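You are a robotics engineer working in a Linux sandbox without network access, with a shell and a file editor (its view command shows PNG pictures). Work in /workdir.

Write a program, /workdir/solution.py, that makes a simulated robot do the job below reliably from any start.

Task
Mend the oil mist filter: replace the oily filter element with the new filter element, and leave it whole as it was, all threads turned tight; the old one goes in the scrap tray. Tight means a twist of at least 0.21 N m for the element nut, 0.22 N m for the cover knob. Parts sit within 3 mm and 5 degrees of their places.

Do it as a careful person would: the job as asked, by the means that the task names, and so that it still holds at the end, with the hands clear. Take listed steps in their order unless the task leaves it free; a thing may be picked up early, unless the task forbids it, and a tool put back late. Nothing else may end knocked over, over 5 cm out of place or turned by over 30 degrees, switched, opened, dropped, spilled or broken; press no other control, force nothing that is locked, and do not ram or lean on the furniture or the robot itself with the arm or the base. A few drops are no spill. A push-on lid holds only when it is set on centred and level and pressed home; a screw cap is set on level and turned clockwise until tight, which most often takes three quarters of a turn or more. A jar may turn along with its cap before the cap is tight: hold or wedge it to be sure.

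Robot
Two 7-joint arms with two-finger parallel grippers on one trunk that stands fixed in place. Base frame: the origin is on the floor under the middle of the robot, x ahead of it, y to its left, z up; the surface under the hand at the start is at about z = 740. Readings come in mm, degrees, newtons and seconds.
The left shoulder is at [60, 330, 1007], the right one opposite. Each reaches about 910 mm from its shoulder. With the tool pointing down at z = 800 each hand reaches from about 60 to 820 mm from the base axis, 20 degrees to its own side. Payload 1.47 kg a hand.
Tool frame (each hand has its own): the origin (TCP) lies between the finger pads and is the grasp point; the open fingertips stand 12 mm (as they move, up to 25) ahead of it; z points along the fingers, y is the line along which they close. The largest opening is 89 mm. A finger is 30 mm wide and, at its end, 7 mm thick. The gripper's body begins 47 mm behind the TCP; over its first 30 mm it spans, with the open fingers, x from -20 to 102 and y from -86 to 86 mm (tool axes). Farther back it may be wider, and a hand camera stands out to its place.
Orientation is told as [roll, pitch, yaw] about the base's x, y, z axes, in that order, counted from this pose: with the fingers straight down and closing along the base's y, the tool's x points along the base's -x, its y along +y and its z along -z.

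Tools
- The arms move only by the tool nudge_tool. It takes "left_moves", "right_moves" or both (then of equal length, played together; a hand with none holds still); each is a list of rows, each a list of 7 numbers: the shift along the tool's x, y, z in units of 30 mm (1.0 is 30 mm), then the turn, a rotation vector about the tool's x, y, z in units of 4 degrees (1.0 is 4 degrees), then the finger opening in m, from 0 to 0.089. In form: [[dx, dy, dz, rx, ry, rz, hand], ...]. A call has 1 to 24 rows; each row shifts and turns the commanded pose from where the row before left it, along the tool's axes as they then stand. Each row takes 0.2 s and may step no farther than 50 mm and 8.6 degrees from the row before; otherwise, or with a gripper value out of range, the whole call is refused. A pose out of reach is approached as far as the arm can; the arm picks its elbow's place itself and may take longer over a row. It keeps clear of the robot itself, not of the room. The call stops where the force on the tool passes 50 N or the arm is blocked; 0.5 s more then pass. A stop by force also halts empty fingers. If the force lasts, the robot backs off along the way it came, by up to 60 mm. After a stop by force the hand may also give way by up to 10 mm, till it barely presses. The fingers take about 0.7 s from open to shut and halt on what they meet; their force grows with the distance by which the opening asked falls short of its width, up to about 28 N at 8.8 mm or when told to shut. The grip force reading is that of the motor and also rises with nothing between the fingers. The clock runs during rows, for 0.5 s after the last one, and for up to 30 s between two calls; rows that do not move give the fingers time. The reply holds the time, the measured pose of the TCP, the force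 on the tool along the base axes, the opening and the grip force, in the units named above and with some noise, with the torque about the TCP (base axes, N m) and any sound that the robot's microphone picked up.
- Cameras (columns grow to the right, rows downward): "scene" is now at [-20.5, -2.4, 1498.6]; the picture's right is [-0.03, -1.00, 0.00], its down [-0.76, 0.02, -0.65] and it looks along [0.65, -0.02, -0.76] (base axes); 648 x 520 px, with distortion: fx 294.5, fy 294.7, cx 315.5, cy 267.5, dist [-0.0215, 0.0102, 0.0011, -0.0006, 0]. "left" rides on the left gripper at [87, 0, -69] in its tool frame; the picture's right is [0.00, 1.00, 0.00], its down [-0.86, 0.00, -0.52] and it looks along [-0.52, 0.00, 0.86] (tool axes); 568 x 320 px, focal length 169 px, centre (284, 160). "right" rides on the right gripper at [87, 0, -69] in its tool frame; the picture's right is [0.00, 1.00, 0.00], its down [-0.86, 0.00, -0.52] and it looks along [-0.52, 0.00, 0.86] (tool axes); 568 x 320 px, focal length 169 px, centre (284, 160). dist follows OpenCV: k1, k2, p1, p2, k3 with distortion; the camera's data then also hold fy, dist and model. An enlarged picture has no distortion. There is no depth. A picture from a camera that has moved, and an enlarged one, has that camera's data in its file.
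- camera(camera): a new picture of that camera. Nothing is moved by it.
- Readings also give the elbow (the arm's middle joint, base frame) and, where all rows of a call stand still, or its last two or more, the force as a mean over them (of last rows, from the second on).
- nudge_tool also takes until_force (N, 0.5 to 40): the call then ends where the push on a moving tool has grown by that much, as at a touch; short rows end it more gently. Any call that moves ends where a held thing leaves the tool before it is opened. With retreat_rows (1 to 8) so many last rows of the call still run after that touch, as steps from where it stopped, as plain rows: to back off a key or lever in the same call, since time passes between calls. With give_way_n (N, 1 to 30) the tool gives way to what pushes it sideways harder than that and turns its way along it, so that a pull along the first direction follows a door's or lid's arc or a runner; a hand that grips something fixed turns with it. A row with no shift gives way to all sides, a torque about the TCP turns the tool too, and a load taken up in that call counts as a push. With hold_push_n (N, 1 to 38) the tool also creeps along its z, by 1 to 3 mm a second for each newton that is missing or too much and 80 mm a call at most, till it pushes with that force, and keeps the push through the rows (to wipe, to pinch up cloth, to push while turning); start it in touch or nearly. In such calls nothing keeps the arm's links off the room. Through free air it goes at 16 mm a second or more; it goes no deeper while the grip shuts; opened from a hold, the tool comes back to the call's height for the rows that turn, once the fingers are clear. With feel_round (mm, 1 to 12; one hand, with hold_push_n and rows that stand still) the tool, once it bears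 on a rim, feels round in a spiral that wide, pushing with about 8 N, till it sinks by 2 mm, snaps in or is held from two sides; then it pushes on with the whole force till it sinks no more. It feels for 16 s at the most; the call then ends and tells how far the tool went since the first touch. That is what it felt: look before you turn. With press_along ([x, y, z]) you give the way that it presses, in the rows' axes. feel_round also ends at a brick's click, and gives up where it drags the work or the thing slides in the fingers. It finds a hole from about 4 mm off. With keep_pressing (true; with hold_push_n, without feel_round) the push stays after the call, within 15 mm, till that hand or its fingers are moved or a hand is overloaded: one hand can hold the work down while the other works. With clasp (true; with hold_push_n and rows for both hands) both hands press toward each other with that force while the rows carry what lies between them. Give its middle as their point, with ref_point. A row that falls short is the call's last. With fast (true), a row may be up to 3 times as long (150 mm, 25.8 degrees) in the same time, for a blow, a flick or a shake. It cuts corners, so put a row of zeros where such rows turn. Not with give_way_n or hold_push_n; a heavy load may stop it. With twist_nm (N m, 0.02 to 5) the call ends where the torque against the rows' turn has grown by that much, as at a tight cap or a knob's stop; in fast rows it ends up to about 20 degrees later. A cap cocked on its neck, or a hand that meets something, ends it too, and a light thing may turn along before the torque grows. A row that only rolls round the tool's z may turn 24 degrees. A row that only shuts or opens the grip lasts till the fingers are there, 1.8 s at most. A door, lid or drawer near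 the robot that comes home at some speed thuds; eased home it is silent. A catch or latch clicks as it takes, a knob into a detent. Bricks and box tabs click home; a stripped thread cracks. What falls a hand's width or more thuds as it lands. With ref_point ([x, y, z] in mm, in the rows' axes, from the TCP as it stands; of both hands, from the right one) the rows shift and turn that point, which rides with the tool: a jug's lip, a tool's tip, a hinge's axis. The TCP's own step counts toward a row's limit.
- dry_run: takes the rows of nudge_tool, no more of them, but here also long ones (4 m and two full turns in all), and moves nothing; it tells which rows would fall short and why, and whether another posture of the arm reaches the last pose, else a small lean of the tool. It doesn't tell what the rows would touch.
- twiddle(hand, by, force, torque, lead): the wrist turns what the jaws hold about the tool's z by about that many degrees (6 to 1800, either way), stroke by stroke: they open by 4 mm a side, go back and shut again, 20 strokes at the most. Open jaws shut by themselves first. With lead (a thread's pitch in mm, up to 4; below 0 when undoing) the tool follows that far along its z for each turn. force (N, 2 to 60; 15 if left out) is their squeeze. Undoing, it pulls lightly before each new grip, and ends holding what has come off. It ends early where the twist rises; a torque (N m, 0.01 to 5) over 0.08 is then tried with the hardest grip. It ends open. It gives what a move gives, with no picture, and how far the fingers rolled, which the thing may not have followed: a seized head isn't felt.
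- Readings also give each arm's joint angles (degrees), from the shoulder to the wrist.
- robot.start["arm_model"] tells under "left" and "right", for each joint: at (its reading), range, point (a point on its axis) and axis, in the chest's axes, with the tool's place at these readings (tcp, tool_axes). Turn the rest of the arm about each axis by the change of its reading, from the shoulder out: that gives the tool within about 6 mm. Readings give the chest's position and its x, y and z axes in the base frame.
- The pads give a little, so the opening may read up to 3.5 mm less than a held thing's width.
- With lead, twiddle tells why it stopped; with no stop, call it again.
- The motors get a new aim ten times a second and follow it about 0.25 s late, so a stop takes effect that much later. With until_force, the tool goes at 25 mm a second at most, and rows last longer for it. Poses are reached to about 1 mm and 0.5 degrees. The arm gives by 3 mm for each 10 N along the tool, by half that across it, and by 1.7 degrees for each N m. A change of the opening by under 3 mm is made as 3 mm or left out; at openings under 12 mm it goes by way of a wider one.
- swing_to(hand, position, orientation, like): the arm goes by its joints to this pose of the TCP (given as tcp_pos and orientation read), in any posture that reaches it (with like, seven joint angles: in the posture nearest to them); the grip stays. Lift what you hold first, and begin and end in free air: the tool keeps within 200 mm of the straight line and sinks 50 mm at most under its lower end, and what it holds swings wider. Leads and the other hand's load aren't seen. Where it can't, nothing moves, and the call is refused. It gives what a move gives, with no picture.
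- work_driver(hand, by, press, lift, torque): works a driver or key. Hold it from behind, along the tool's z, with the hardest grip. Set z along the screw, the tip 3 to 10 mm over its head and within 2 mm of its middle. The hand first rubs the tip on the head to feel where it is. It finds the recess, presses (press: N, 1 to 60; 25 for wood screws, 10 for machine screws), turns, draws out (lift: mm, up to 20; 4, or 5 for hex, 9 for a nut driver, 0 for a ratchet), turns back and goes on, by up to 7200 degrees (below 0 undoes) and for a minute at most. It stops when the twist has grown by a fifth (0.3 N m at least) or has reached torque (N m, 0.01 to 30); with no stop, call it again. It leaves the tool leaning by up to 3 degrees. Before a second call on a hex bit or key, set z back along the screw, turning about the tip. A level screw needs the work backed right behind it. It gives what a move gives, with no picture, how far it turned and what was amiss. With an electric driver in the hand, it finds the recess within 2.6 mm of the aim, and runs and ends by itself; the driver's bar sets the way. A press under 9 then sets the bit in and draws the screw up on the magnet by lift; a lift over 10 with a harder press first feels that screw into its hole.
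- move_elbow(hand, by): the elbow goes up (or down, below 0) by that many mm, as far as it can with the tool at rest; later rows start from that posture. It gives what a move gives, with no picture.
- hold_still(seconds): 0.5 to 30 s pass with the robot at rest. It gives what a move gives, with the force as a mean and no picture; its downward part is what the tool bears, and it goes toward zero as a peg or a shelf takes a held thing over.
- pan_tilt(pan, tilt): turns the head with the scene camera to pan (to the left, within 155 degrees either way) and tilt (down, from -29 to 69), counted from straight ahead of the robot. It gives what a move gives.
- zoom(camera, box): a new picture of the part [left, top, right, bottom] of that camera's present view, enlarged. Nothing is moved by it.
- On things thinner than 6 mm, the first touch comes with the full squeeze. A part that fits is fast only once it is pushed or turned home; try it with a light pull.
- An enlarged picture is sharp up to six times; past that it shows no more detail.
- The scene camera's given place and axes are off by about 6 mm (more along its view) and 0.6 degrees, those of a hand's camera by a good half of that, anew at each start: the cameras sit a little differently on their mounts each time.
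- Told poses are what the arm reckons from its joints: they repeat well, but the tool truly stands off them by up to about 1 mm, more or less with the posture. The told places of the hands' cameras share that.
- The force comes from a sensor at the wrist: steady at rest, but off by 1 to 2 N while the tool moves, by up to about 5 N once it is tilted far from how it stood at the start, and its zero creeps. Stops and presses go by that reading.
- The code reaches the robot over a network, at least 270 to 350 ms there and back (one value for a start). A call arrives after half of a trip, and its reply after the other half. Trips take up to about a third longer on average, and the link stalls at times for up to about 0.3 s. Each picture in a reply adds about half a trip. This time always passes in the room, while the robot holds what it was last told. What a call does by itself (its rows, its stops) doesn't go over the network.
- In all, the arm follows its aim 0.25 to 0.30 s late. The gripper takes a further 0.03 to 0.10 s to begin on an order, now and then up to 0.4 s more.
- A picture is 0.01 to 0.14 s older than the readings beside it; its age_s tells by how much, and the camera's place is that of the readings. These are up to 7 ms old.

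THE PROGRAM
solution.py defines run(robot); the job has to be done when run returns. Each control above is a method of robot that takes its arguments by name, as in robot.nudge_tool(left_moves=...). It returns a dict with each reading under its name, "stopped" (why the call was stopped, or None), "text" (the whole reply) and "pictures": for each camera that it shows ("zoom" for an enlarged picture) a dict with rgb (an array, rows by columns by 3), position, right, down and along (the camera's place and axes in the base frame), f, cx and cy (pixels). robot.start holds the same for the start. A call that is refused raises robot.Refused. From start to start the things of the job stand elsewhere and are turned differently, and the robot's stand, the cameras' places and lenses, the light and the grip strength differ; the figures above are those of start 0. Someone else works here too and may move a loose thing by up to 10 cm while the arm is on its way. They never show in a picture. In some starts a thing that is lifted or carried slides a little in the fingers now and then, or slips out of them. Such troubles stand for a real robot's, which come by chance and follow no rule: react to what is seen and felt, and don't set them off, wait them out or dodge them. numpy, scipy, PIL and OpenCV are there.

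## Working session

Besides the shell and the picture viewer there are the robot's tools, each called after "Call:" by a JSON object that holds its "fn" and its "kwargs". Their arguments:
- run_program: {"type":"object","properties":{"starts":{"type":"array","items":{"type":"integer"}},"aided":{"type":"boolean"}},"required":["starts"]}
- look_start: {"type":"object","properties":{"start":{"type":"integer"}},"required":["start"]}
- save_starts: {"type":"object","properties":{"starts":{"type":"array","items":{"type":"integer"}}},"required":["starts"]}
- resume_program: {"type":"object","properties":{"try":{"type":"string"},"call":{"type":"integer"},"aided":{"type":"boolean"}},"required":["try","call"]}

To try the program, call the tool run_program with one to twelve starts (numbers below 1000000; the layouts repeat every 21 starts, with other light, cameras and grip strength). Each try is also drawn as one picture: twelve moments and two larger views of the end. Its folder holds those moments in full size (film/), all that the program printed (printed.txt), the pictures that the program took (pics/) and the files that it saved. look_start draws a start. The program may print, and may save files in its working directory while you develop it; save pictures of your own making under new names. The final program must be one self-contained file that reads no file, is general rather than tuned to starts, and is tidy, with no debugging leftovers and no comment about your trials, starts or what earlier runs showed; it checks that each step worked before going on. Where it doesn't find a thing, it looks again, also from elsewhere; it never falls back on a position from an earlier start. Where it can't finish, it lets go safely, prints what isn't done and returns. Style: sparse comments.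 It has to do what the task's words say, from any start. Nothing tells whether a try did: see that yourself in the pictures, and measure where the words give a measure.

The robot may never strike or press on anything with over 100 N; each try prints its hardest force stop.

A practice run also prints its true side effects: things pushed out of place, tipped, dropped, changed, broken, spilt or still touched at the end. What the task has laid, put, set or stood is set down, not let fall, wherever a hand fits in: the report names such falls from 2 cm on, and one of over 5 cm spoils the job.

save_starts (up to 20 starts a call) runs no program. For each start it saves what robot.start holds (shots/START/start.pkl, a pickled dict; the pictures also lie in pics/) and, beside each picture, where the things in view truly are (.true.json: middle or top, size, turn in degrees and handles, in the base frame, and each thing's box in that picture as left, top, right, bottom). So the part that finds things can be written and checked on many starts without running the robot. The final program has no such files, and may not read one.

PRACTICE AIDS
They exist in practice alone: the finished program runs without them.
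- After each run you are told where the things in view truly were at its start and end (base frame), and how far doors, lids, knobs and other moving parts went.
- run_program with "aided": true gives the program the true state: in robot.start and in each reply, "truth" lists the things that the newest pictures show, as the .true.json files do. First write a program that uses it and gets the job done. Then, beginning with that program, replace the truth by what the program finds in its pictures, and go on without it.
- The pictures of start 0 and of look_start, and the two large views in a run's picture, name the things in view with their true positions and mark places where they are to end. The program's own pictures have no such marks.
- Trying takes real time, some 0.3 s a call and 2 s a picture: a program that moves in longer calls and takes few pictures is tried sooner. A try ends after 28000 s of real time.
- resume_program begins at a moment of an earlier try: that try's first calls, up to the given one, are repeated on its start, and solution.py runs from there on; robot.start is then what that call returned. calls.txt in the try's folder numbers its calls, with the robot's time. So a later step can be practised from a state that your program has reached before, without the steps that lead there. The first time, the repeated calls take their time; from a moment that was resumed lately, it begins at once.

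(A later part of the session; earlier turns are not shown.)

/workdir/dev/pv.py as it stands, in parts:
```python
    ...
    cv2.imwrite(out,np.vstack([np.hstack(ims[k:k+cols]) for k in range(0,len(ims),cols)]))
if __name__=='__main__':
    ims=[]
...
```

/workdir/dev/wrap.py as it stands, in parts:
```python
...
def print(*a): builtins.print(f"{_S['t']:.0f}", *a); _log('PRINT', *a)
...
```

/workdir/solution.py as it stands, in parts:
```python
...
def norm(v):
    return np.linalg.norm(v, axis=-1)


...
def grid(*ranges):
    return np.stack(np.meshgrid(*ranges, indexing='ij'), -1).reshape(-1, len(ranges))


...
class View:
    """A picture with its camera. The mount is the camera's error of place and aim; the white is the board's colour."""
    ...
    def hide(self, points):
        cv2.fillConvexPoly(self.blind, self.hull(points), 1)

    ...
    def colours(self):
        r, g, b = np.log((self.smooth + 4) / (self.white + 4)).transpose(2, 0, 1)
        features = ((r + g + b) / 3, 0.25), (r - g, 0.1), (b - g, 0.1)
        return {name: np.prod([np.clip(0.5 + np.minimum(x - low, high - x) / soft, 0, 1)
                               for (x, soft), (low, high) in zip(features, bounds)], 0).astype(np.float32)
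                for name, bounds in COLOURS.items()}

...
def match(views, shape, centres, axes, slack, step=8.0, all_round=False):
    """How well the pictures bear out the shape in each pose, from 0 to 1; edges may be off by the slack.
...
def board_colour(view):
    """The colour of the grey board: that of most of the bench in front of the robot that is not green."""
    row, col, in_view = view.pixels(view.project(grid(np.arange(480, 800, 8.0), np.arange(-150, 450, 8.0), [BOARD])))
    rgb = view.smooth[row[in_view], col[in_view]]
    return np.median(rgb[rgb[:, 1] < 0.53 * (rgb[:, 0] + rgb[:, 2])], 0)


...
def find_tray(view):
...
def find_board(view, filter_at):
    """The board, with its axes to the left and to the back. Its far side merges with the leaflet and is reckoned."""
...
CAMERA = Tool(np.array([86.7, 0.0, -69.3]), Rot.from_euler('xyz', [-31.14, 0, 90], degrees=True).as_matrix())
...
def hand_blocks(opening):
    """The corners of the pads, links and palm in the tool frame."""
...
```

```bash
cd /workdir; sed -n 1,300p src/h_job.py
```

```text
class Mover:
    """Moves one arm at a time over the bench, and picks up and puts down parts."""

    def __init__(self, robot):
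        self.left, self.right = Arm(robot, 'left'), Arm(robot, 'right')
        self.arm, self.bench = self.right, None
        self.turned, self.blocked = defaultdict(float), []

    def use(self, arm):
        if arm is not self.arm:
            self.arm.retire()
            self.arm = arm
            arm.swing(arm.home)
            arm.white = board_colour(arm.look())

    def hover(self, tool):
        """The pose straight over this one that just clears everything near it."""
        gap = clearance(self.bench.relief(margin=25), tool, self.arm.points())
        return raised(tool, max(self.arm.headroom() - gap, 0))

    def route(self, goal):
        """Waypoints from the hand's pose to over the goal, at heights that clear everything between."""
        arm, stops, route = self.arm, [self.arm.aim, goal], []
        relief, points = self.bench.relief(margin=15), arm.points()
        if norm((goal.at - arm.aim.at)[:2]) > 30:
            relief = np.maximum(relief, BOARD + 85)
        if abs(arm.spin(goal) - arm.spin(arm.aim)) > 160:
            middle = between(*stops, 0.5).at
            stops.insert(1, Tool(middle, facing(arm.bearing(middle))))
        for a, b in zip(stops, stops[1:]):
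            path = [between(a, b, share) for share in np.linspace(0, 1, 33)]
            needs = [tool.at[2] + max(arm.headroom() - 4 - clearance(relief, tool, points), 0) for tool in path]
            heights = np.array([max(needs[max(k - 4, 0):k + 5]) for k in range(0, 33, 4)])
            route += [raised(path[4 * k], heights[k] - path[4 * k].at[2]) for k in taut(heights)]
        return route

    def travel(self, goal):
        """Goes to the goal; near the board it feels its way, as things there may have been moved."""
        arm, route = self.arm, self.route(goal)
        lowest = goal.at[2] + (arm.points() @ goal.axes[2]).min()
        spare = np.clip(BOARD + 100 - lowest, 0, route[-1].at[2] - goal.at[2])
        arm.move(*route, raised(goal, spare), step=30 if arm.held else 45)
        if spare > 1 and arm.feel(goal.at[2], step=5):
            raise Trouble('something is in the way')

    def unwind(self):
        """Gives the arm its usual posture again if its joints have wound up."""
        if self.arm.wound:
            self.travel(self.arm.home)
            self.arm.swing(self.arm.home)

    def vantage(self, point, side=0.0, back=50.0, height=200.0):
        """A pose from which the hand's camera sees the point."""
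        arm = self.arm
        out = heading(arm.bearing(point))
        at = point - back * out + side * np.cross(UP, out) + height * UP
        away = norm((at - arm.shoulder)[:2])
        at += (np.clip(away, 300, 720) - away) * heading(arm.bearing(at))
        return self.hover(Tool(at, facing(arm.bearing(at), 25)))

    def easy_bearing(self, at, tilt, wish, weight):
        """The bearing at which the arm works well at this point and tilt, given a cost for each degree off the wish."""
        return min(self.arm.bearing(at) + np.arange(-60, 61, 3), key=lambda bearing: (
            self.arm.strain(Tool(at, facing(bearing, tilt))) + weight * abs(wrap(bearing - wish))))

    def choose_grasp(self, part, pose, working):
        """The best grasp that is clear of other things, in reach and unlike those that were blocked, or None."""
        arm, relief, refused = self.arm, self.bench.relief(without=part), []
        options = grasps(arm, part, pose, working)
        for gap in (part.gap, part.gap - 8):
            points = hand_points(gap, 2 * part.radius)
            for _, tool, grip in options:
                if len(refused) > 12 or clearance(relief, tool, points) < 0 or alike(tool, refused + self.blocked):
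                    continue
                if arm.reaches([*self.route(tool), tool]):
                    return Grasp(tool, grip, gap)
                refused.append(tool)
        return None

    def reach_round(self, grasp):
        """Brings the open fingers down round a part."""
        arm, z = self.arm, grasp.tool.at[2]
        arm.gap = min(grasp.gap, 89)
        self.travel(self.hover(grasp.tool))
        if arm.feel(z) and arm.tool.at[2] > z + 3.5:
            raise Trouble('the fingers met something on the way to it')
        arm.settle(raised(grasp.tool, max(arm.aim.at[2] - z, 0)), 0.7)

    def lift(self):
        arm = self.arm
        top = self.hover(arm.aim).at[2]
        if arm.feel(arm.aim.at[2] + 8, step=2, force=8) or arm.feel(max(top, arm.aim.at[2] + 1), step=5, force=8):
            raise Trouble('it is stuck')

    def pick(self, part, grasp):
        """Picks the part up. The grasp counts as blocked until that has worked."""
        self.blocked.append(grasp.tool)
        self.reach_round(grasp)
        self.arm.shut_on(part, grasp.grip)
        self.turned[part] -= facing_of(grasp.tool)
        del self.bench.poses[part]
        self.lift()
        self.blocked.pop()
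        self.unwind()

    def drag(self, part, pose):
        """Draws a part that is hemmed in or far off into the open, and tells whether there was a way to."""
        arm = self.arm
        for start, end in drags(arm, part, pose, self.bench)[:12]:
            if arm.reaches([*self.route(start), start, end]):
                arm.gap = 0
                self.travel(self.hover(start))
                if not arm.feel(start.at[2] - 8, step=3) or arm.tool.at[2] > start.at[2] + 10:
                    raise Trouble('the fingers did not come down on it')
                goal = raised(end, arm.aim.at[2] - start.at[2])
                arm.play(arm.rest_rows(3) + arm.rows([goal], 4), hold_push_n=4, press_along=(-UP @ start.axes).tolist())
                self.bench.poses[part] = Pose(pose.centre + end.at - start.at, pose.axis)
                arm.aim = arm.tool
                arm.move(self.hover(arm.aim), step=25)
                arm.fingers(89)
                return True
        return False

    def resting(self, spot, bearing):
        """The tool that stands the held part on the spot, or lays it there if it cannot stand."""
        arm = self.arm
        axes = facing(bearing, upright_lean(pitch_of(arm.grip))[1])
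        tool = holding(spot, axes, arm.grip)
        return raised(tool, spot[2] - tool.at[2] - (arm.points() @ axes[2]).min())

    def choose_place(self, spots, costs):
        arm, relief = self.arm, self.bench.relief(margin=5)
        points = np.vstack([arm.points(), hand_points(min(arm.held.gap, 89))])
        options = [(costs[k], spots[k], arm.bearing(spots[k]) + spin) for k in np.argsort(costs)[:120]
                   for spin in (0, 30, -30, 60, -60, 90, -90)]
        options = [(cost + arm.strain(tool), spot, bearing, tool) for cost, spot, bearing in options
                   for tool in [self.resting(spot, bearing)]]
        clear = (option for option in sorted(options, key=lambda option: option[0])
                 if option[0] < np.inf and clearance(relief, option[3], points) > -1)
        for _, (_, spot, bearing, tool) in zip(range(12), clear):
            if arm.reaches([*self.route(tool), tool]):
                return spot, bearing
        raise Trouble('there is no place to put it')

    def put_down(self, spots, costs):
        """Sets the held part down on one of the spots, and tells whether the floor was where it should be."""
        arm, part = self.arm, self.arm.held
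        spot, bearing = self.choose_place(spots, costs)
        self.travel(self.hover(self.resting(spot, bearing)))
        arm.measure_grip()
        tool = self.resting(spot, bearing)
        self.travel(self.hover(tool))
        touched = arm.feel(tool.at[2] + 8, step=5) or arm.feel(tool.at[2] - 20, step=2.5)
        if not touched or arm.tool.at[2] > tool.at[2] + 16:
            self.bench.bare &= norm((BENCH - spot)[..., :2]) > 50
            self.lift()
            return False
        centre, axis = carried(tool, arm.grip)
        self.bench.poses[part] = Pose(np.array([*centre[:2], spot[2] + part.depth(axis[2])]), snapped(part, axis))
        self.turned[part] += bearing
        arm.release(part.gap)
        arm.move(self.hover(arm.aim), step=25)
        return True

    def park(self):
        for _ in range(3):
            part = self.arm.held
            standing = upright_lean(pitch_of(self.arm.grip))[0] != 90
            spots, costs = self.bench.free_spots(12 + (part.girth if standing else part.size + 10))
            if self.put_down(spots, costs + np.maximum(norm((spots - self.left.shoulder)[:, :2]) - 600, 0) / 3):
                return
        raise Trouble('it could not be set down')

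    def let_go(self):
        """Lowers what the hand holds onto whatever is under it, opens the hand and takes it up."""
        arm = self.arm
        if arm.held:
            with suppress(Slipped):
                arm.feel(TABLE)
        arm.release(max(arm.opening + 16, 60))
        arm.play(arm.rows([raised(arm.aim, max(980 - arm.aim.at[2], 0))], 25))


class Finder(Mover):
    """Keeps the knowledge of the bench up to date by looking."""

    def survey(self):
        """Finds the filter, board, tray and new element, and calibrates the left camera on the knob."""
        self.use(self.left)
        arm, places = self.left, grid(np.arange(350, 900, 3.0), np.arange(-300, 600, 3.0), [BOARD])
        filter_at = board = tray = None
        for x, y in ((520, 132), (440, 250), (540, -20), (580, 330)):
            at = np.array([x, y, 1070])
            arm.move(Tool(at, facing(arm.bearing(at), 35)), rest=1)
            view = arm.look_wide()
            if filter_at is None:
                scores = match([view], FILTER_SHAPE, places, np.tile(UP, (len(places), 1)), 2)
                filter_at = places[scores.argmax()] if scores.max() > 0.12 else None
            if filter_at is not None:
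                board, tray = board or find_board(view, filter_at), tray or find_tray(view)
            if board and tray:
                break
        else:
            raise Trouble('the filter, its board or the scrap tray is not to be seen')
        bench = self.bench = Bench(filter_at, board, tray, find_bare(view))
        for pose in resting_poses(bench.mask(view, NEW, True), NEW, bench.perches(), 1):
            bench.poses[NEW] = Pose(pose.centre, snapped(NEW, pose.axis))
        self.travel(self.vantage(filter_at + [0, 180, 0], back=170, height=300))
        bench.bare |= find_bare(arm.look())
        self.calibrate_camera()

    def calibrate_camera(self):
        arm, bench = self.left, self.bench
        for _ in range(3):
            knob, bearing = bench.seat(KNOB).centre, arm.bearing(bench.filter_at)
            self.travel(self.vantage(knob, back=90, height=130))
            views = [arm.look(knob - 28 * UP, 130)]
            arm.move(Tool(knob + 57 * UP, facing(bearing)))
            for angle in (0, 120, -240):
                arm.play(arm.roll_rows(angle) + arm.rest_rows(1))
                views.append(arm.look(knob, 80))
            filter_at, mount, score = calibrate(views, bench.filter_at)
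            if score > 0.1:
                arm.mount = mount
                bench.move_filter(filter_at)
                arm.play(arm.roll_rows(120))
                return
        raise Trouble('the cover knob cannot be made out')

    def locate_filter(self):
        """Looks straight down on the filter, which is loose and may have shifted, and returns that view."""
        arm, bench = self.arm, self.bench
        stack = sorted(bench.stack(), key=lambda part: -part.seat)
        shape = HOUSING_SHAPE if KNOB in stack else HOUSING_SHAPE + ROD_SHAPE
        for part in stack[:1]:
            shape += part.shape.raised(bench.poses[part].centre[2] - bench.filter_at[2])
        tilt = pitch_of(arm.grip) if arm.held else stack[0].tilt if stack else 0
        for reach, enough in ((10, 0.33), (120, 0.12), (10, 0.18)):
            bearing = self.easy_bearing(bench.filter_at + 115 * UP, tilt, facing_of(arm.aim), 0.025)
            over, out = self.hover(Tool(bench.filter_at, facing(bearing, tilt))), heading(bearing)
            back = max(over.axes @ CAMERA.at @ out - 10, 70 if arm.held else 0)
            self.travel(Tool(over.at - back * out, over.axes))
            view = arm.look(bench.filter_at + 90 * UP, 100 + 2 * reach)
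            if arm.held:
                view.hide(part_points(arm.held, carried(arm.tool, arm.grip)))
            near = best_upright([view], shape, bench.filter_at, reach, 1 + reach / 60)[0]
            pose = fit_pose([view], shape, Pose(near, UP), (2, 2, 0.01), 0.01)
            if score_of([view], HOUSING_SHAPE, pose) > enough:
                bench.move_filter(pose.centre)
                if reach == 10:
                    return view
        raise Trouble('the housing cannot be made out')

    def locate_tray(self):
        arm, bench = self.arm, self.bench
        for side, back in ((0, 140), (100, 220), (-100, 220), (0, 20)):
            self.travel(self.vantage(bench.tray.centre, side, back, 230))
            tray = find_tray(arm.look())
            if tray:
                bench.tray = tray
                return
        raise Trouble('the scrap tray is not to be seen')

    def confirm(self, part, pose):
        """Looks whether the part is still at or close to this pose, and returns its pose if so."""
        arm, bench = self.arm, self.bench
        if bench.on_rod(pose):
            view, pose = self.locate_filter(), bench.poses[part]
            return pose if score_of([view], part.shape, pose) > 0.22 else None
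        grasp = bench.stands(part, pose) and self.choose_grasp(part, pose, True)
        if grasp:
            arm.gap = min(grasp.gap, 89)
            self.travel(self.hover(grasp.tool))
            view = arm.look(pose.centre, 60 + 2 * part.size)
            near = best_upright([view], part.shape, pose.centre, 14, 1.0)[0]
            seen = Pose(fit_pose([view], part.shape, Pose(near, UP), (2, 2, 0.01), 0.01).centre, UP)
            if score_of([view], part.shape, seen) > part.sure + 0.02:
                return seen
        self.travel(self.vantage(pose.centre))
        score, pose = self.examine(part, pose.centre)
        return pose if score > 0.65 * part.sure else None

    def examine(self, part, near):
        """Looks from here and from two more places for the part in any pose near the point. Returns score and pose."""
        arm, bench, size = self.arm, self.bench, 110 + part.size
        views = [bench.mask(arm.look(near, size), part, False)]
        pose = any_pose(views, part, near, bench)
        if score_of(views, part.shape, pose, True) < 0.4 * part.sure:
            return 0, pose
        for side in (-70, 70):
            self.travel(self.vantage(pose.centre, side, height=max(970 - pose.centre[2], 130)))
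            views.append(bench.mask(arm.look(pose.centre, size), part, False))
        centre, axis = pose = any_pose(views, part, pose.centre, bench)
        score, axis = score_of(views, part.shape, pose, True), snapped(part, axis)
        if bench.stands(part, Pose(centre, np.abs(axis))):
            centre[2] = bench.floor(centre) + part.half
        return score, Pose(centre, axis)

    def search(self, part):
        """Looks all over the bench till the part is seen for sure, or else makes do with the best fair match."""
```

```bash
cd /workdir; sed -n 300,580p src/h_job.py; ls dev
```

```text
        """Looks all over the bench till the part is seen for sure, or else makes do with the best fair match."""
        arm, bench, best, least = self.arm, self.bench, None, 0.75 * part.sure
        arm.gap = 89
        for shift in ((0, 0), (0, 250), (0, -250), (-170, 0), (130, 0), (-170, -300), (-170, 300)):
            tool = self.vantage(bench.filter_at + [*shift, 0], back=90, height=290)
            self.travel(tool)
            view = bench.mask(arm.look_wide(), part, True)
            nears = [pose.centre for pose in resting_poses(view, part, bench.perches(), 3)]
            if not any(shift):
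                nears.insert(min(len(nears), 1), bench.seat(part).centre)
            for near in nears:
                self.travel(tool)
                score, pose = self.examine(part, near)
                if score > part.sure:
                    return pose
                if score > least:
                    least, best = score, pose
        if not best:
            raise Stuck(f'the {part.name} is not to be found')
        return best

    def find(self, part):
        self.unwind()
        self.use(self.left)
        pose = self.bench.poses.get(part)
        pose = pose and self.confirm(part, pose)
        if not pose:
            self.bench.poses.pop(part, None)
            pose = self.search(part)
        self.bench.poses[part] = pose
        return pose


class Job(Finder):
    """The steps of the job. Each acts once on where its part is seen, and tells whether nothing was left to do."""

    def __init__(self, robot):
        super().__init__(robot)
        self.seated, self.cleared, self.twists = set(), set(), {}

    def achieve(self, step, part):
        self.blocked.clear()
        self.cleared.clear()
        for _ in range(14):
            try:
                if step(part, self.find(part)):
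                    return
            except Stuck:
                raise
            except (Trouble, self.arm.robot.Refused) as trouble:
                print(f'{part.name}: {trouble}')
                self.let_go()
        raise Trouble('it keeps going wrong')

    def remove(self, part, pose):
        bench = self.bench
        if bench.on_rod(pose):
            self.take_off(part, pose)
            self.park()
        elif bench.stands(part, pose) and not bench.in_tray(pose) and self.choose_grasp(part, pose, True):
            return True
        else:
            self.stand_up(part, pose)
        return False

    def scrap(self, part, pose):
        bench = self.bench
        if not bench.on_rod(pose):
            self.locate_tray()
            if bench.in_tray(pose):
                return True
        if self.take(part, pose):
            self.locate_tray()
            offsets = grid((0, -15, 15), (0, -8, 8), [4 - bench.tray.half[2]])
            if not self.put_down(bench.tray.centre + offsets @ bench.tray.axes.T, norm(offsets[:, :2])):
                self.park()
        return False

    def fit(self, part, pose):
        if not self.bench.on_rod(pose):
            self.seated.discard(part)
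            self.twists.pop(part, None)
            if self.take(part, pose) and not self.put_on_rod(part):
                self.lift()
                self.park()
        elif part not in self.seated:
            self.remove(part, pose)
        elif part.thread and part not in self.twists:
            self.tighten(part)
        else:
            return True
        return False

    def take(self, part, pose):
        """Takes the part in its working grip and returns True, or else works towards making that possible."""
        grasp = pose.axis[2] == 1 and self.choose_grasp(part, pose, True)
        if grasp:
            self.pick(part, grasp)
        else:
            self.stand_up(part, pose)
        return bool(grasp)

    def move_out(self, part, pose):
        """Moves a part to a free spot, turned by up to a quarter towards upright. Tells whether it was in reach."""
        grasp = self.choose_grasp(part, pose, False)
        if grasp:
            self.pick(part, grasp)
            self.park()
        return bool(grasp)

    def stand_up(self, part, pose):
        """Moves out a part that lies badly. Failing that it clears its neighbours, drags it, or uses the right arm."""
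        if self.move_out(part, pose):
            return
        for other in self.bench.beside(part):
            if other not in self.cleared:
                self.cleared.add(other)
                if self.move_out(other, self.find(other)):
                    return
        if not self.drag(part, pose):
            self.use(self.right)
            self.travel(self.vantage(pose.centre))
            score, seen = self.examine(part, pose.centre)
            pose = seen if score > 0.65 * part.sure else pose
            if not (self.move_out(part, pose) or self.drag(part, pose)):
                raise Stuck(f'there is no way to get at the {part.name}')

    def screwing_grasp(self, part, centre):
        grip = working_grip(part)
        return Grasp(holding(centre, facing(self.arm.bearing(centre)), grip), grip, part.gap)

    def comes_free(self):
        """Pulls lightly on the held part. If it holds, the hand goes back down."""
        arm, start = self.arm, self.arm.aim
        before = arm.tool.at[2]
        arm.move(raised(start, 4), rest=3)
        if arm.tool.at[2] > before + 2.2:
            return True
        arm.move(start)
        return False

    def wind_back(self, part, wrist):
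        """Opens the fingers, rolls the wrist to this angle and grips again. Returns the torque's zero."""
        arm = self.arm
        arm.held, arm.gap = None, 2 * part.radius + 10
        arm.play(arm.rest_rows(1) + arm.roll_rows(arm.wrist - wrist))
        zero = arm.twist
        arm.shut_on(part, working_grip(part))
        return zero

    def take_off(self, part, pose):
        arm, bench = self.arm, self.bench
        self.seated.discard(part)
        self.twists.pop(part, None)
        if not part.thread or pose.axis[2] < 1:
            grasp = self.choose_grasp(part, pose, pose.axis[2] == 1) or self.choose_grasp(part, pose, False)
            if not grasp:
                raise Trouble('there is no way to grasp it')
            return self.pick(part, grasp)
        self.reach_round(self.screwing_grasp(part, pose.centre))
        for _ in range(14):
            self.wind_back(part, -150)
            arm.play(arm.roll_rows(-STROKE) + [[0, 0, -LEAD, 0, 0, 0, 0]] + arm.rest_rows(1))
            bench.poses[part] = bench.seat(part, min(bench.rise(part) + LEAD, part.thread))
            if bench.rise(part) > part.thread - 1.5 and self.comes_free():
                del bench.poses[part]
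                return self.lift()
        bench.poses[part] = bench.seat(part)
        raise Trouble('it does not come off its thread')

    def put_on_rod(self, part):
        """Lowers the held part onto the rod and starts its thread, if it has one. Tells whether that worked."""
        arm, bench = self.arm, self.bench
        self.locate_filter()
        seat, pitch = bench.seat(part, part.thread).centre, pitch_of(arm.grip)
        if part.thread:
            bearing = arm.bearing(seat) + 140
        else:
            bearing = self.easy_bearing(seat + part.hold * UP, pitch, -self.turned[part], 0.05 if part is NEW else 0.3)
        self.travel(self.hover(holding(seat, facing(bearing, pitch), arm.grip)))
        arm.measure_grip()
        goal = holding(seat, facing(bearing, pitch_of(arm.grip)), arm.grip)
        if abs(pitch_of(arm.grip) - pitch) > 12 or clearance(bench.relief(), goal, hand_points(2 * part.radius)) < -2:
            return False
        if not self.insert(goal, 6 if part.thread else 15) or part.thread and not self.catch_thread():
            return False
        bench.poses[part] = bench.seat(part, max(part.thread - 0.8, 0))
        self.seated.add(part)
        arm.release(part.gap)
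        arm.move(self.hover(arm.aim), step=25)
        return True

    def insert(self, goal, lead):
        """Lowers the tool to the goal, aiming afresh `lead` over it. If it catches on an edge, it tries all round."""
        arm, height, hemmed = self.arm, self.hover(goal).at[2] - goal.at[2], 0
        zero = arm.force
        for offset in [np.zeros(3), *1.2 * heading(np.arange(0, 720, 144)), *2.4 * heading(np.arange(0, 1080, 135))]:
            tool = Tool(goal.at + offset, goal.axes)
            arm.move(raised(tool, height), rest=2)
            if norm((arm.force - zero)[:2]) > 3.5:
                hemmed += 1
                if hemmed == 3:
                    break
                continue
            arm.settle(raised(tool, height))
            if height <= lead or not arm.feel(goal.at[2] + lead):
                arm.settle(raised(tool, min(lead, height)))
                arm.feel(goal.at[2] - 10, step=2)
            height = arm.tool.at[2] - goal.at[2]
            if height < 2.2:
                return True
            height += 3
            arm.move(raised(arm.aim, 3))
        arm.move(raised(goal, height))
        return False

    def catch_thread(self):
        """Turns the held part about its own axis under a light push, and tells whether its thread took."""
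        arm = self.arm
        start = raised(arm.aim, -1.5)
        centre = carried(start, arm.grip).centre
        arm.move(start, *(holding(centre - PITCH * angle / 360 * UP, turn(UP, -angle) @ start.axes, arm.grip)
                          for angle in range(8, 281, 8)))
        arm.move(raised(arm.aim, 1.5), rest=2)
        return not self.comes_free()

    def tighten(self, part):
        """Screws the part down. One that jams high on its thread, or never gets tight, has to be fitted anew."""
        arm, bench = self.arm, self.bench
        self.reach_round(self.screwing_grasp(part, bench.seat(part).centre))
        for _ in range(14):
            self.wind_back(part, 150)
            stopped = arm.play(arm.roll_rows(STROKE, 12.5), twist_nm=0.15)
            bench.poses[part] = bench.seat(part, max(bench.rise(part) - LEAD, 0))
            twist = self.nip_up(part) if stopped else 0
            if twist > TIGHT:
                if bench.rise(part) < 2.5:
                    self.twists[part] = twist
                    bench.poses[part] = bench.seat(part)
                break
        if part not in self.twists:
            self.seated.discard(part)
        arm.release(part.gap)
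        arm.move(self.hover(arm.aim), step=25)

    def nip_up(self, part):
        """Turns the part in small steps till it is well tight, and returns the highest twist felt at rest."""
        arm, peak = self.arm, 0.0
        zero = self.wind_back(part, arm.wrist + 90 if arm.wrist < -60 else arm.wrist + 15)
        for step in range(24):
            arm.play(arm.roll_rows(3) + arm.rest_rows(2))
            peak = max(peak, arm.twist - zero)
            if peak > 1.25 * TIGHT or step > 4 and peak < 0.08:
                break
        return peak


def run(robot):
    job = Job(robot)
    steps = [(f'take off the {part.name}', job.remove, part) for part in (KNOB, COVER, NUT, DISC)]
    steps += [(f'put the {OLD.name} in the scrap tray', job.scrap, OLD)]
    steps += [(f'fit the {part.name}', job.fit, part) for part in (NEW, DISC, NUT, COVER, KNOB)]
    try:
        job.survey()
        while steps:
            job.achieve(*steps[0][1:])
            steps.pop(0)
        twists = ', '.join(f'{part.name} {twist:.2f} N m' for part, twist in job.twists.items())
        print(f'The filter is mended. Tightened: {twists}.')
    except (Trouble, robot.Refused) as trouble:
        print(f'Stopped: {trouble}. Not done: ' + '; '.join(step[0] for step in steps) + '.')
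        job.let_go()
    with suppress(Trouble, robot.Refused):
        job.arm.retire()
base.py
cal2_006_start0.pkl
cal2_006_start13.pkl
cal2_006_start5.pkl
cal9.pkl
cal_006_start0.pkl
cal_006_start10.pkl
cal_006_start13.pkl
cal_006_start5.pkl
ds.py
dv.py
e1.py
e2.py
e3.py
e4.py
e5.py
e6.py
ed.py
ex.pkl
fault.py
fault2.py
fault3.py
fl.sh
h1.py
h2.py
h3.py
h4.py
held.py
k2.py
k3.py
kin.py
lf.py
lg.sh
light.py
m1.py
m2.py
m3.py
m4.py
m5.py
margins.py
mkex.py
mock.py
nip.py
nip2.py
pose9.pkl
pv.py
rv.py
show.py
side.py
side2.py
st.py
strip.py
t1.py
t10.py
t11.py
t2.py
t3.py
t4.py
t5.py
t6.py
t7.py
t8.py
t9.py
tight.py
vis.py
vis2.py
wrap.py
x1.py
x2.py
x3.py
x4.py
x5.py
```

```bash
cd /workdir; cat src/e_hand.py src/f_arm.py; cat dev/margins.py | head -60; cat runs/033_start63018/pics/008_left.json; cat runs/033_start63018/pics/009_zoom.json
```

```text
DOWN = np.diag([-1.0, 1.0, -1.0])
CAMERA = Tool(np.array([86.7, 0.0, -69.3]), Rot.from_euler('xyz', [-31.14, 0, 90], degrees=True).as_matrix())
UPPER_ARM, FOREARM = 298.0, 351.0
ROW_UNITS = np.array([30, 30, 30, 4, 4, 4, 1000])


def facing(bearing, tilt=0.0):
    """Tool axes with the camera towards the bearing and the fingers leaning that way by the tilt."""
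    return turn(UP, bearing) @ turn([0, -1, 0], tilt) @ turn(UP, 180) @ DOWN


def facing_of(tool):
    return bearing_of(tool.axes[:, 1]) + 90


def rotation(a, b):
    return Rot.from_matrix(a.axes.T @ b.axes).as_rotvec(degrees=True)


def alike(tool, others):
    return any(norm(tool.at - other.at) < 25 and norm(rotation(tool, other)) < 20 for other in others)


def between(a, b, share):
    return Tool(a.at + share * (b.at - a.at), a.axes @ turn(rotation(a, b), share))


def raised(tool, by):
    return Tool(tool.at + by * UP, tool.axes)


def carried(tool, grip):
    """The pose of a part that has the given pose in the tool frame."""
    return Pose(tool.at + tool.axes @ grip.centre, tool.axes @ grip.axis)


def holding(centre, axes, grip):
    """The tool that has a part, held in the given grip, at the centre."""
    return Tool(centre - axes @ grip.centre, axes)


def pitched(pitch):
    """A part's axis in the tool frame; upright when the fingers lean by the same angle."""
    return heading(pitch)[..., [1, 2, 0]] * [1, 1, -1]


def pitch_of(grip):
    return np.degrees(np.arctan2(grip.axis[0], -grip.axis[2]))


def working_grip(part, pitch=0):
    return Pose(-part.hold * pitched(pitch), pitched(pitch))


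def tips(opening):
    """How far the fingertips stand ahead of the TCP."""
    return np.sqrt(55 ** 2 - (opening / 2 - 9.035) ** 2) - 30.04


def hand_blocks(opening):
    """The corners of the pads, links and palm in the tool frame."""
    end, inner = tips(opening), opening / 2
    pad = grid((-15.5, 15.5), (inner - 0.5, inner + 8), (end - 55, end + 0.5))
    back = grid((-11, 11), (inner, inner + 13), (end - 55, end - 16))
    knuckle = grid((-12, 12), (inner + 5, inner + 28), (end - 60, end - 38))
    finger = [pad, back, np.vstack([knuckle, grid((-14, 14), (15, 66), (-85,))])]
    return finger + [block * [1, -1, 1] for block in finger] + [grid((-20, 36), (-48, 48), (-70, -47))]


@cache
def hand_points(*openings):
    """Points all over the hand with its camera and wrist, in the tool frame."""
    blocks = [grid((36, 102), (-35, 35), (-90, -47)), grid((-60, -25), (-22, 22), (-135, -82)),
              grid((-42, 42), (-48, 48), (-250, -110))]
    blocks += [block for opening in openings for block in hand_blocks(opening)]
    share = np.linspace(0, 1, 9)[:, None, None, None]
    return np.unique(np.vstack([(share * b + (1 - share) * b[:, None]).reshape(-1, 3) for b in blocks]), axis=0)


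def cylinder(pose, radius, half):
    across = turn_onto(UP, pose.axis * np.copysign(1, pose.axis[2]))
    rim = radius * heading(np.arange(0, 360, 20)) @ across.T
    return pose.centre + np.vstack([rim + half * pose.axis, rim - half * pose.axis])


def part_points(part, pose):
    shares = grid((0.15, 0.55, 1), (0, 0.33, 0.67, 1))
    return np.vstack([cylinder(pose, r * part.girth, h * part.half) for r, h in shares])


class Arm:
    """One arm with its gripper and camera. The aim is the commanded pose, the tool the measured one."""

    def __init__(self, robot, side):
        self.robot, self.side = robot, side
        self.shoulder = np.array([60.0, 330.0 if side == 'left' else -330.0, 1007.0])
        at = np.array([520, 0.4 * self.shoulder[1], 1070])
        self.home = Tool(at, facing(self.bearing(at), 35))
        self.mount, self.white, self.offsets = np.zeros(6), np.ones(3), []
        self.held, self.grip, self.gap = None, None, 89.0
        self.read(robot.start)
        self.aim = self.tool

    def read(self, reply):
        names = 'tcp_pos', 'orientation', 'wrist_force', 'torque', 'opening', 'joint angles'
        at, angles, force, torque, self.opening, joints = (reply[f'{self.side}_{name}'] for name in names)
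        self.tool = Tool(np.array(at), Rot.from_euler('xyz', angles, degrees=True).as_matrix() @ DOWN)
        self.force, self.twist, self.wrist = np.array(force), torque[2], joints[6]
        self.wound = abs(joints[2]) > 90 or joints[3] < 10 or abs(joints[4]) > 120 or joints[5] < 5

    def bearing(self, point):
        return bearing_of(point - self.shoulder)

    def spin(self, tool):
        """How far the hand is turned from having its camera away from the shoulder."""
        return wrap(facing_of(tool) - self.bearing(tool.at))

    def posture(self, tool):
        """The distance from shoulder to wrist, and the wrist's bend in the arm's plane and across it."""
        out, fingers = heading(self.bearing(tool.at)), tool.axes[:, 2]
        tilt = np.arctan2(fingers @ out, -fingers[2])
        wrist = tool.at - self.shoulder - 247 * fingers - 76 * (np.cos(tilt) * out + np.sin(tilt) * UP)
        stretch = norm(wrist)
        crook = np.arccos(min((FOREARM ** 2 + stretch ** 2 - UPPER_ARM ** 2) / (2 * FOREARM * stretch), 1))
        forearm = np.arctan2(wrist[2], wrist @ out) - crook
        return stretch, np.degrees(forearm - tilt) + 77.3, 90 - angle_between(fingers, np.cross(UP, out))

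    def strain(self, tool):
        """A cost for poses near the ends of the arm's range, or with a straight wrist at or just over them."""
        spin, (stretch, bend, skew) = abs(self.spin(tool)), self.posture(tool)
        if spin > 160 or not 230 < stretch < 640:
            return np.inf
        straight = max(18 - np.hypot(max(bend, -bend - 20, 0), skew), 0)
        return spin / 15 + max(stretch - 595, 300 - stretch, 0) / 3 + straight

    def rows(self, tools, step=45.0, swing=8.4):
        rows = []
        for a, b in zip([self.aim, *tools], tools):
            twist = rotation(a, b)
            n = int(max(1, np.ceil(norm(b.at - a.at) / step), np.ceil(norm(twist) / swing)))
            rows += [[*(b.at - a.at) / n @ a.axes @ turn(twist, k / n), *twist / n, self.gap] for k in range(n)]
        return rows

    def roll_rows(self, angle, rate=24.0):
        n = max(1, int(np.ceil(abs(angle) / rate)))
        return n * [[0, 0, 0, 0, 0, angle / n, self.gap]]

    def rest_rows(self, count):
        return count * self.roll_rows(0)

    def moves(self, rows):
        return {f'{self.side}_moves': (np.array(rows) / ROW_UNITS).tolist()}

    def play(self, rows, **stops):
        """Runs rows of shift, turn and opening, and tells whether they were stopped."""
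        for k in range(0, len(rows), 24):
            reply = self.robot.nudge_tool(**self.moves(rows[k:k + 24]), **stops)
            self.read(reply)
            for row in rows[k:k + 24]:
                self.aim = Tool(self.aim.at + self.aim.axes @ row[:3], self.aim.axes @ turn(row[3:6], 1))
            if reply['stopped'] or norm(self.aim.at - self.tool.at) > 7:
                self.aim = self.tool
            if self.held and (self.opening < 2 * self.held.radius - 8 or 'left the tool' in (reply['stopped'] or '')):
                self.held = None
                raise Slipped('it slipped out of the fingers')
            if reply['stopped']:
                return True
        return False

    def move(self, *tools, step=45.0, rest=0):
        if self.play(self.rows(tools, step) + self.rest_rows(rest)):
            raise Trouble('the arm was stopped on its way')

    def reaches(self, tools):
        return 'fall short' not in self.robot.dry_run(**self.moves(self.rows(tools, 1000, 90)))['text']

    def settle(self, tool, within=0.5):
        """Goes to the pose and makes up for the joints' friction."""
        for _ in range(4):
            miss = norm((self.tool.at - tool.at) * [1, 1, 0.5])
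            if miss < within and norm(rotation(self.tool, tool)) < within:
                break
            if norm(self.aim.at - tool.at) < 0.1 and miss < 4:
                self.aim = between(self.aim, self.tool, 0.8)
            self.move(tool, step=15, rest=2)
        if norm(self.tool.at - tool.at) > 3.5:
            raise Trouble('the hand does not come to rest where it should')
        self.aim = tool

    def feel(self, z, step=4.0, force=4.0):
        """Goes straight up or down to the height, and tells whether it met something first."""
        goal = raised(self.aim, z - self.aim.at[2])
        for attempt in range(4):
            before = self.tool.at[2]
            if not self.play(self.rows([goal], step if attempt == 0 else min(step, 3)), until_force=force):
                return False
            self.aim = raised(goal, self.tool.at[2] - z)
            if attempt and abs(self.tool.at[2] - before) < 1.5:
                break
        return True

    def fingers(self, gap):
        self.gap = min(gap, 89.0)
        self.play(self.rest_rows(1))

    def shut_on(self, part, grip):
        self.fingers(0)
        if not 2 * part.radius - 4 < self.opening < 2 * part.girth + 3:
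            raise Trouble('the fingers did not close on it')
        self.held, self.grip = part, grip

    def release(self, gap):
        self.held = None
        self.fingers(gap)

    def points(self):
        """Points all over the hand and its load, in the tool frame."""
        hand = hand_points(round(self.opening), round(self.gap or self.opening))
        return np.vstack([hand, part_points(self.held, self.grip)]) if self.held else hand

    def headroom(self):
        """The height to keep over other things; a load may slide down unnoticed."""
        return max(20, self.held.overlap + 6) if self.held else 20

    def swing(self, tool):
        """Swings the arm to a pose high over the bench, with its joints unwound."""
        angles = Rot.from_matrix(tool.axes @ DOWN).as_euler('xyz', degrees=True)
        self.read(self.robot.swing_to(hand=self.side, position=tool.at.tolist(), orientation=angles.tolist(),
                                      like=[20, -10, 0, 120, 0, 40, 0]))
        self.aim = tool if norm(self.tool.at - tool.at) < 7 else self.tool
        self.move(self.aim, rest=2)

    def retire(self):
        """Takes the hand up and back to its own side."""
        rest = Tool(np.array([250, 1.36 * self.shoulder[1], 1100]), facing(facing_of(self.aim)))
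        self.move(raised(self.aim, max(1000 - self.aim.at[2], 0)))
        self.move(rest)
        if norm(self.tool.at - rest.at) > 60:
            self.swing(Tool(rest.at, facing(self.bearing(rest.at))))

    def picture(self, box=None):
        if box is None:
            return self.robot.camera(camera=self.side)['pictures'][self.side]
        return self.robot.zoom(camera=self.side, box=[int(edge) for edge in box])['pictures']['zoom']

    def view(self, picture):
        """Makes a view of a picture. Its camera's place also gives a fresher reading of the tool."""
        axes = Rot.from_matrix(np.array([picture[k] for k in ('right', 'down', 'along')]).T).as_matrix() @ CAMERA.axes.T
        at = picture['position'] - axes @ CAMERA.at
        self.offsets.append(at - self.tool.at)
        offset = np.median(self.offsets, 0)
        self.tool = Tool(at - offset, axes)
        view = View({**picture, 'position': picture['position'] - offset}, self.mount, self.white)
        for block in hand_blocks(self.opening):
            view.hide(self.tool.at + block @ axes.T)
        return view

    def look(self, point=None, size=None):
        """A view of the hand's camera, enlarged to be `size` high around the point if one is given."""
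        if point is None:
            return self.view(self.picture())
        v = ((point - self.tool.at) @ self.tool.axes - CAMERA.at) @ CAMERA.axes
        mid, depth = np.array([284, 160]), max(v[2], 20)
        half = mid * np.clip(169 * size / depth / 320, 1 / 6, 1)
        centre = np.clip(mid + 169 * v[:2] / depth, half, 2 * mid - half)
        return self.view(self.picture([*centre - half, *centre + half]))

    def look_wide(self):
        """The camera's whole view, pieced together from four enlarged quarters."""
        whole, quarters = self.picture(), []
        for top, left in grid((0, 160), (0, 284)):
            rgb = self.picture([left, top, left + 284, top + 160])['rgb']
            quarters.append(rgb * (whole['rgb'][top:top + 160, left:left + 284].mean() / rgb.mean()))
        rgb = np.vstack([np.hstack(quarters[:2]), np.hstack(quarters[2:])])
        return self.view({**whole, 'rgb': rgb, **{k: 2 * whole[k] for k in ('f', 'cx', 'cy')}})

    def measure_grip(self):
        """Looks how the held part lies in the fingers now."""
        view = self.look(carried(self.tool, self.grip).centre, 40 + 2 * self.held.size)
        self.grip = fit_grip(view, self.held, self.tool, self.grip)
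import sys,re,glob,collections,numpy as np
D=collections.defaultdict(list)
for f in sorted(sum((glob.glob(f'/workdir/runs/{r}_*/log.txt') for r in sys.argv[1:]),[])):
    L=open(f).read().split('\n'); name=f.split('/')[-2]; st=[]; tries=0
    for i,l in enumerate(L):
        m=re.match(r'\s*([\d.]+) ( *) (\S+) ?(.*)',l)
        if not m: continue
        t,d,k,rest=float(m[1]),len(m[2]),m[3],m[4]
        if k=='>': st=st[:d]+[rest.split(' P[')[0].split(' [')[0].split(' G(')[0].split(' T[')[0].strip()]
        if k=='score':
            ctx=st[:d][-1] if st[:d] else ''
            if ctx.startswith('calibrate'): ctx='calibrate'
            D['score '+ctx].append((float(rest.split()[0]),name,t))
        if k=='>' and rest.startswith(('search','examine','stand_up','drag','let_go')): D['n '+st[-1]].append((1,name,t))
        if k=='=' and rest.startswith('settle') and st[:d] and st[:d][-1].startswith('insert'): D['_ins '+st[:d][-2]].append((name,t))
for k in sorted(D):
    v=D[k]
    if k.startswith('score'):
        v.sort(); a=np.array([x[0] for x in v]); print(f'{k:36s} n{len(a):4d} med {np.median(a):.2f} low',' '.join(f'{x[0]:.2f}({x[1][-4:]}@{x[2]:.0f})' for x in v[:4]))
    elif k.startswith('n '): print(k,[f'{x[1][-4:]}@{x[2]:.0f}' for x in v][:8])
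    else: print(k,dict(collections.Counter(collections.Counter(x[0] for x in v).values())))
{"position": [548.3, 119.7, 1175.9], "right": [-0.3949, -0.9188, -0.0014], "down": [-0.9167, 0.3941, -0.0665], "along": [0.0618, -0.0249, -0.9978], "f": 168.7, "cx": 284.0, "cy": 160.0, "age_s": 0.044}{"position": [548.3, 119.7, 1175.9], "right": [-0.3949, -0.9188, -0.0014], "down": [-0.9167, 0.3941, -0.0666], "along": [0.0618, -0.0249, -0.9978], "f": 337.4, "cx": 568.0, "cy": 320.0, "age_s": 0.018}
```

```bash
cd /workdir; python3 -c "
import cv2,numpy as np
d='runs/033_start63018/pics/'
ims=[cv2.imread(d+f) for f in ['006_left.png','008_left.png','015_left.png','022_left.png','029_left.png','000_left.png']]
print([i.shape for i in ims]); print(cv2.imread(d+'009_zoom.png').shape)
cv2.imwrite('/tmp/m.png',np.vstack([np.hstack(ims[k:k+2]) for k in (0,2,4)]))
"
```

```text
[(320, 568, 3), (320, 568, 3), (320, 568, 3), (320, 568, 3), (320, 568, 3), (320, 568, 3)]
(320, 568, 3)
```

View /tmp/m.png

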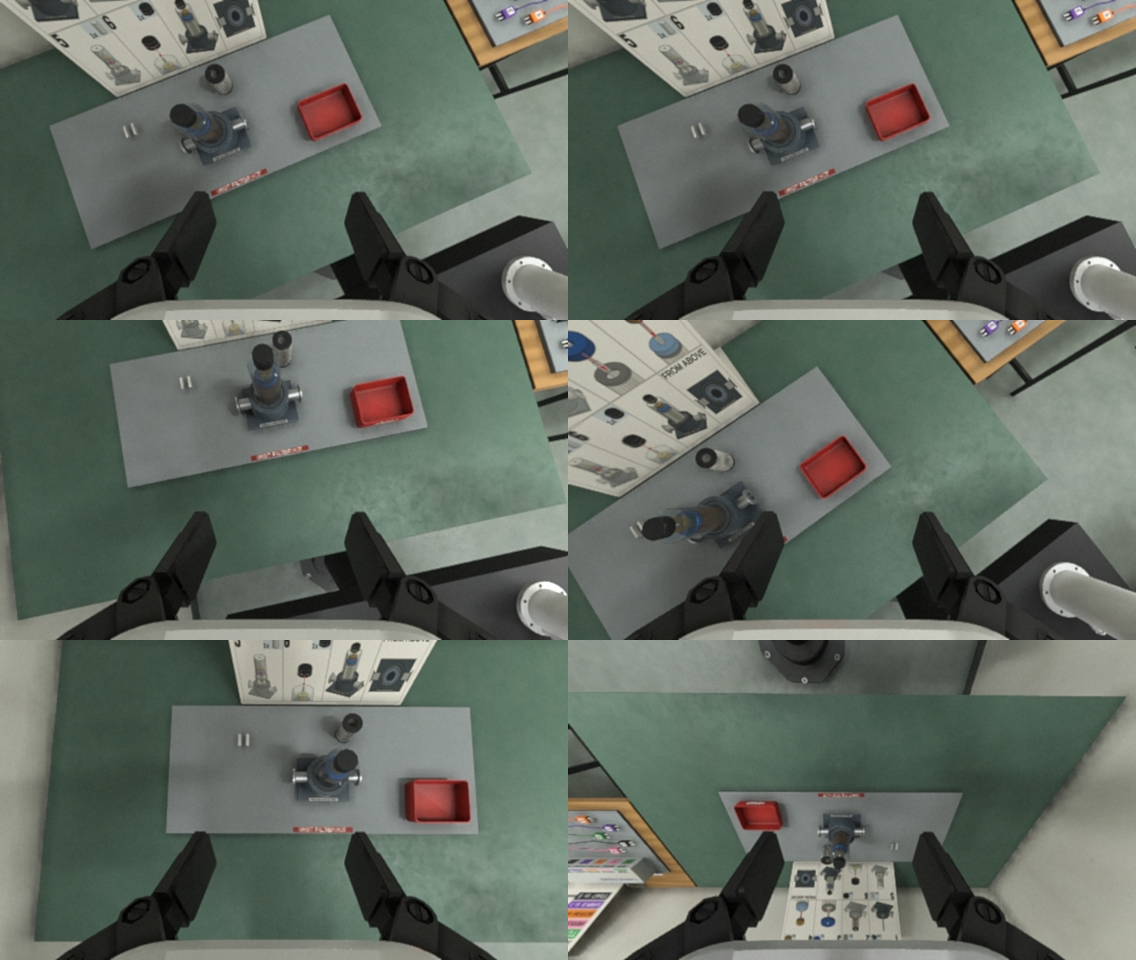

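```bash
cd /workdir; cat > dev/sv.py <<'E'
"""Offline replay of the survey on a run's pictures."""
import sys, json, glob, importlib.util, numpy as np, cv2
from PIL import Image
def load(path='/workdir/solution.py'):
    sp = importlib.util.spec_from_file_location('sol', path); m = importlib.util.module_from_spec(sp); sp.loader.exec_module(m); return m
def pic(f):
    p = json.load(open(f[:-4] + '.json')); p['rgb'] = np.array(Image.open(f).convert('RGB')); return p
def mkview(S, p, white):
    axes = S.Rot.from_matrix(np.array([p[k] for k in ('right', 'down', 'along')]).T).as_matrix() @ S.CAMERA.axes.T
    at = p['position'] - axes @ S.CAMERA.at
    v = S.View(p, np.zeros(6), white)
    for b in S.hand_blocks(88.8): v.hide(at + b @ axes.T)
    return v
def wide(ps):
    whole, q = ps[0], []
    for (top, left), p in zip([(0, 0), (0, 284), (160, 0), (160, 284)], ps[1:]):
        q.append(p['rgb'] * (whole['rgb'][top:top + 160, left:left + 284].mean() / p['rgb'].mean()))
    return {**whole, 'rgb': np.vstack([np.hstack(q[:2]), np.hstack(q[2:])]), **{k: 2 * whole[k] for k in ('f', 'cx', 'cy')}}
def survey_pics(d):
    fs = [f for f in sorted(glob.glob(d + '/pics/*.png'), key=lambda f: int(f.split('/')[-1].split('_')[0])) if not f.split('/')[-1].startswith('000_')][:21]
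    first, wides, k = pic(fs[0]), [], 1
    while k + 4 < len(fs) and 'left' in fs[k].split('/')[-1] and all('zoom' in f.split('/')[-1] for f in fs[k + 1:k + 5]):
        ps = [pic(f) for f in fs[k:k + 5]]
        if abs(ps[1]['f'] / ps[0]['f'] - 2) > 0.02 or any(p['position'] != ps[0]['position'] and np.linalg.norm(np.subtract(p['position'], ps[0]['position'])) > 2 for p in ps): break
        wides.append(wide(ps)); k += 5
    return first, wides
if __name__ == '__main__':
    S = load(); d = sys.argv[1]
    first, wides = survey_pics(d)
    white = S.board_colour(mkview(S, first, np.ones(3))); print('white', white)
    places = S.grid(np.arange(350, 900, 3.0), np.arange(-300, 600, 3.0), [S.BOARD]); out = []
    for w in wides:
        v = mkview(S, w, white)
        sc = S.match([v], S.FILTER_SHAPE, places, np.tile(S.UP, (len(places), 1)), 2); at = places[sc.argmax()]
        b, t = S.find_board(v, at), S.find_tray(v)
        print(at, round(sc.max(), 3), b and (b.centre, b.half), t and (t.centre, t.half))
        out.append(np.hstack([cv2.resize(np.clip(v.rgb, 0, 255).astype(np.uint8), (568, 320))[..., ::-1]] + [cv2.cvtColor(cv2.resize((v.colours[c] * 255).astype(np.uint8), (568, 320)), cv2.COLOR_GRAY2BGR) for c in ('grey', 'blue')]))
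    cv2.imwrite('/tmp/m.png', np.vstack(out))
E
python3 dev/sv.py runs/033_start63018
```

```text
white [111.85088 102.86842  99.58325]
[692. 231. 750.] 0.201 None (array([636.24993896, -37.50000763, 767.5       ]), array([62.49999237, 48.74999237, 17.5       ]))
[692. 234. 750.] 0.186 None (array([635.  , -36.25, 767.5 ]), array([61.25, 47.5 , 17.5 ]))
[695. 234. 750.] 0.257 None (array([638.75, -37.5 , 767.5 ]), array([65.  , 48.75, 17.5 ]))
[689. 234. 750.] 0.204 None (array([633.75, -35.  , 767.5 ]), array([60.  , 48.75, 17.5 ]))
```

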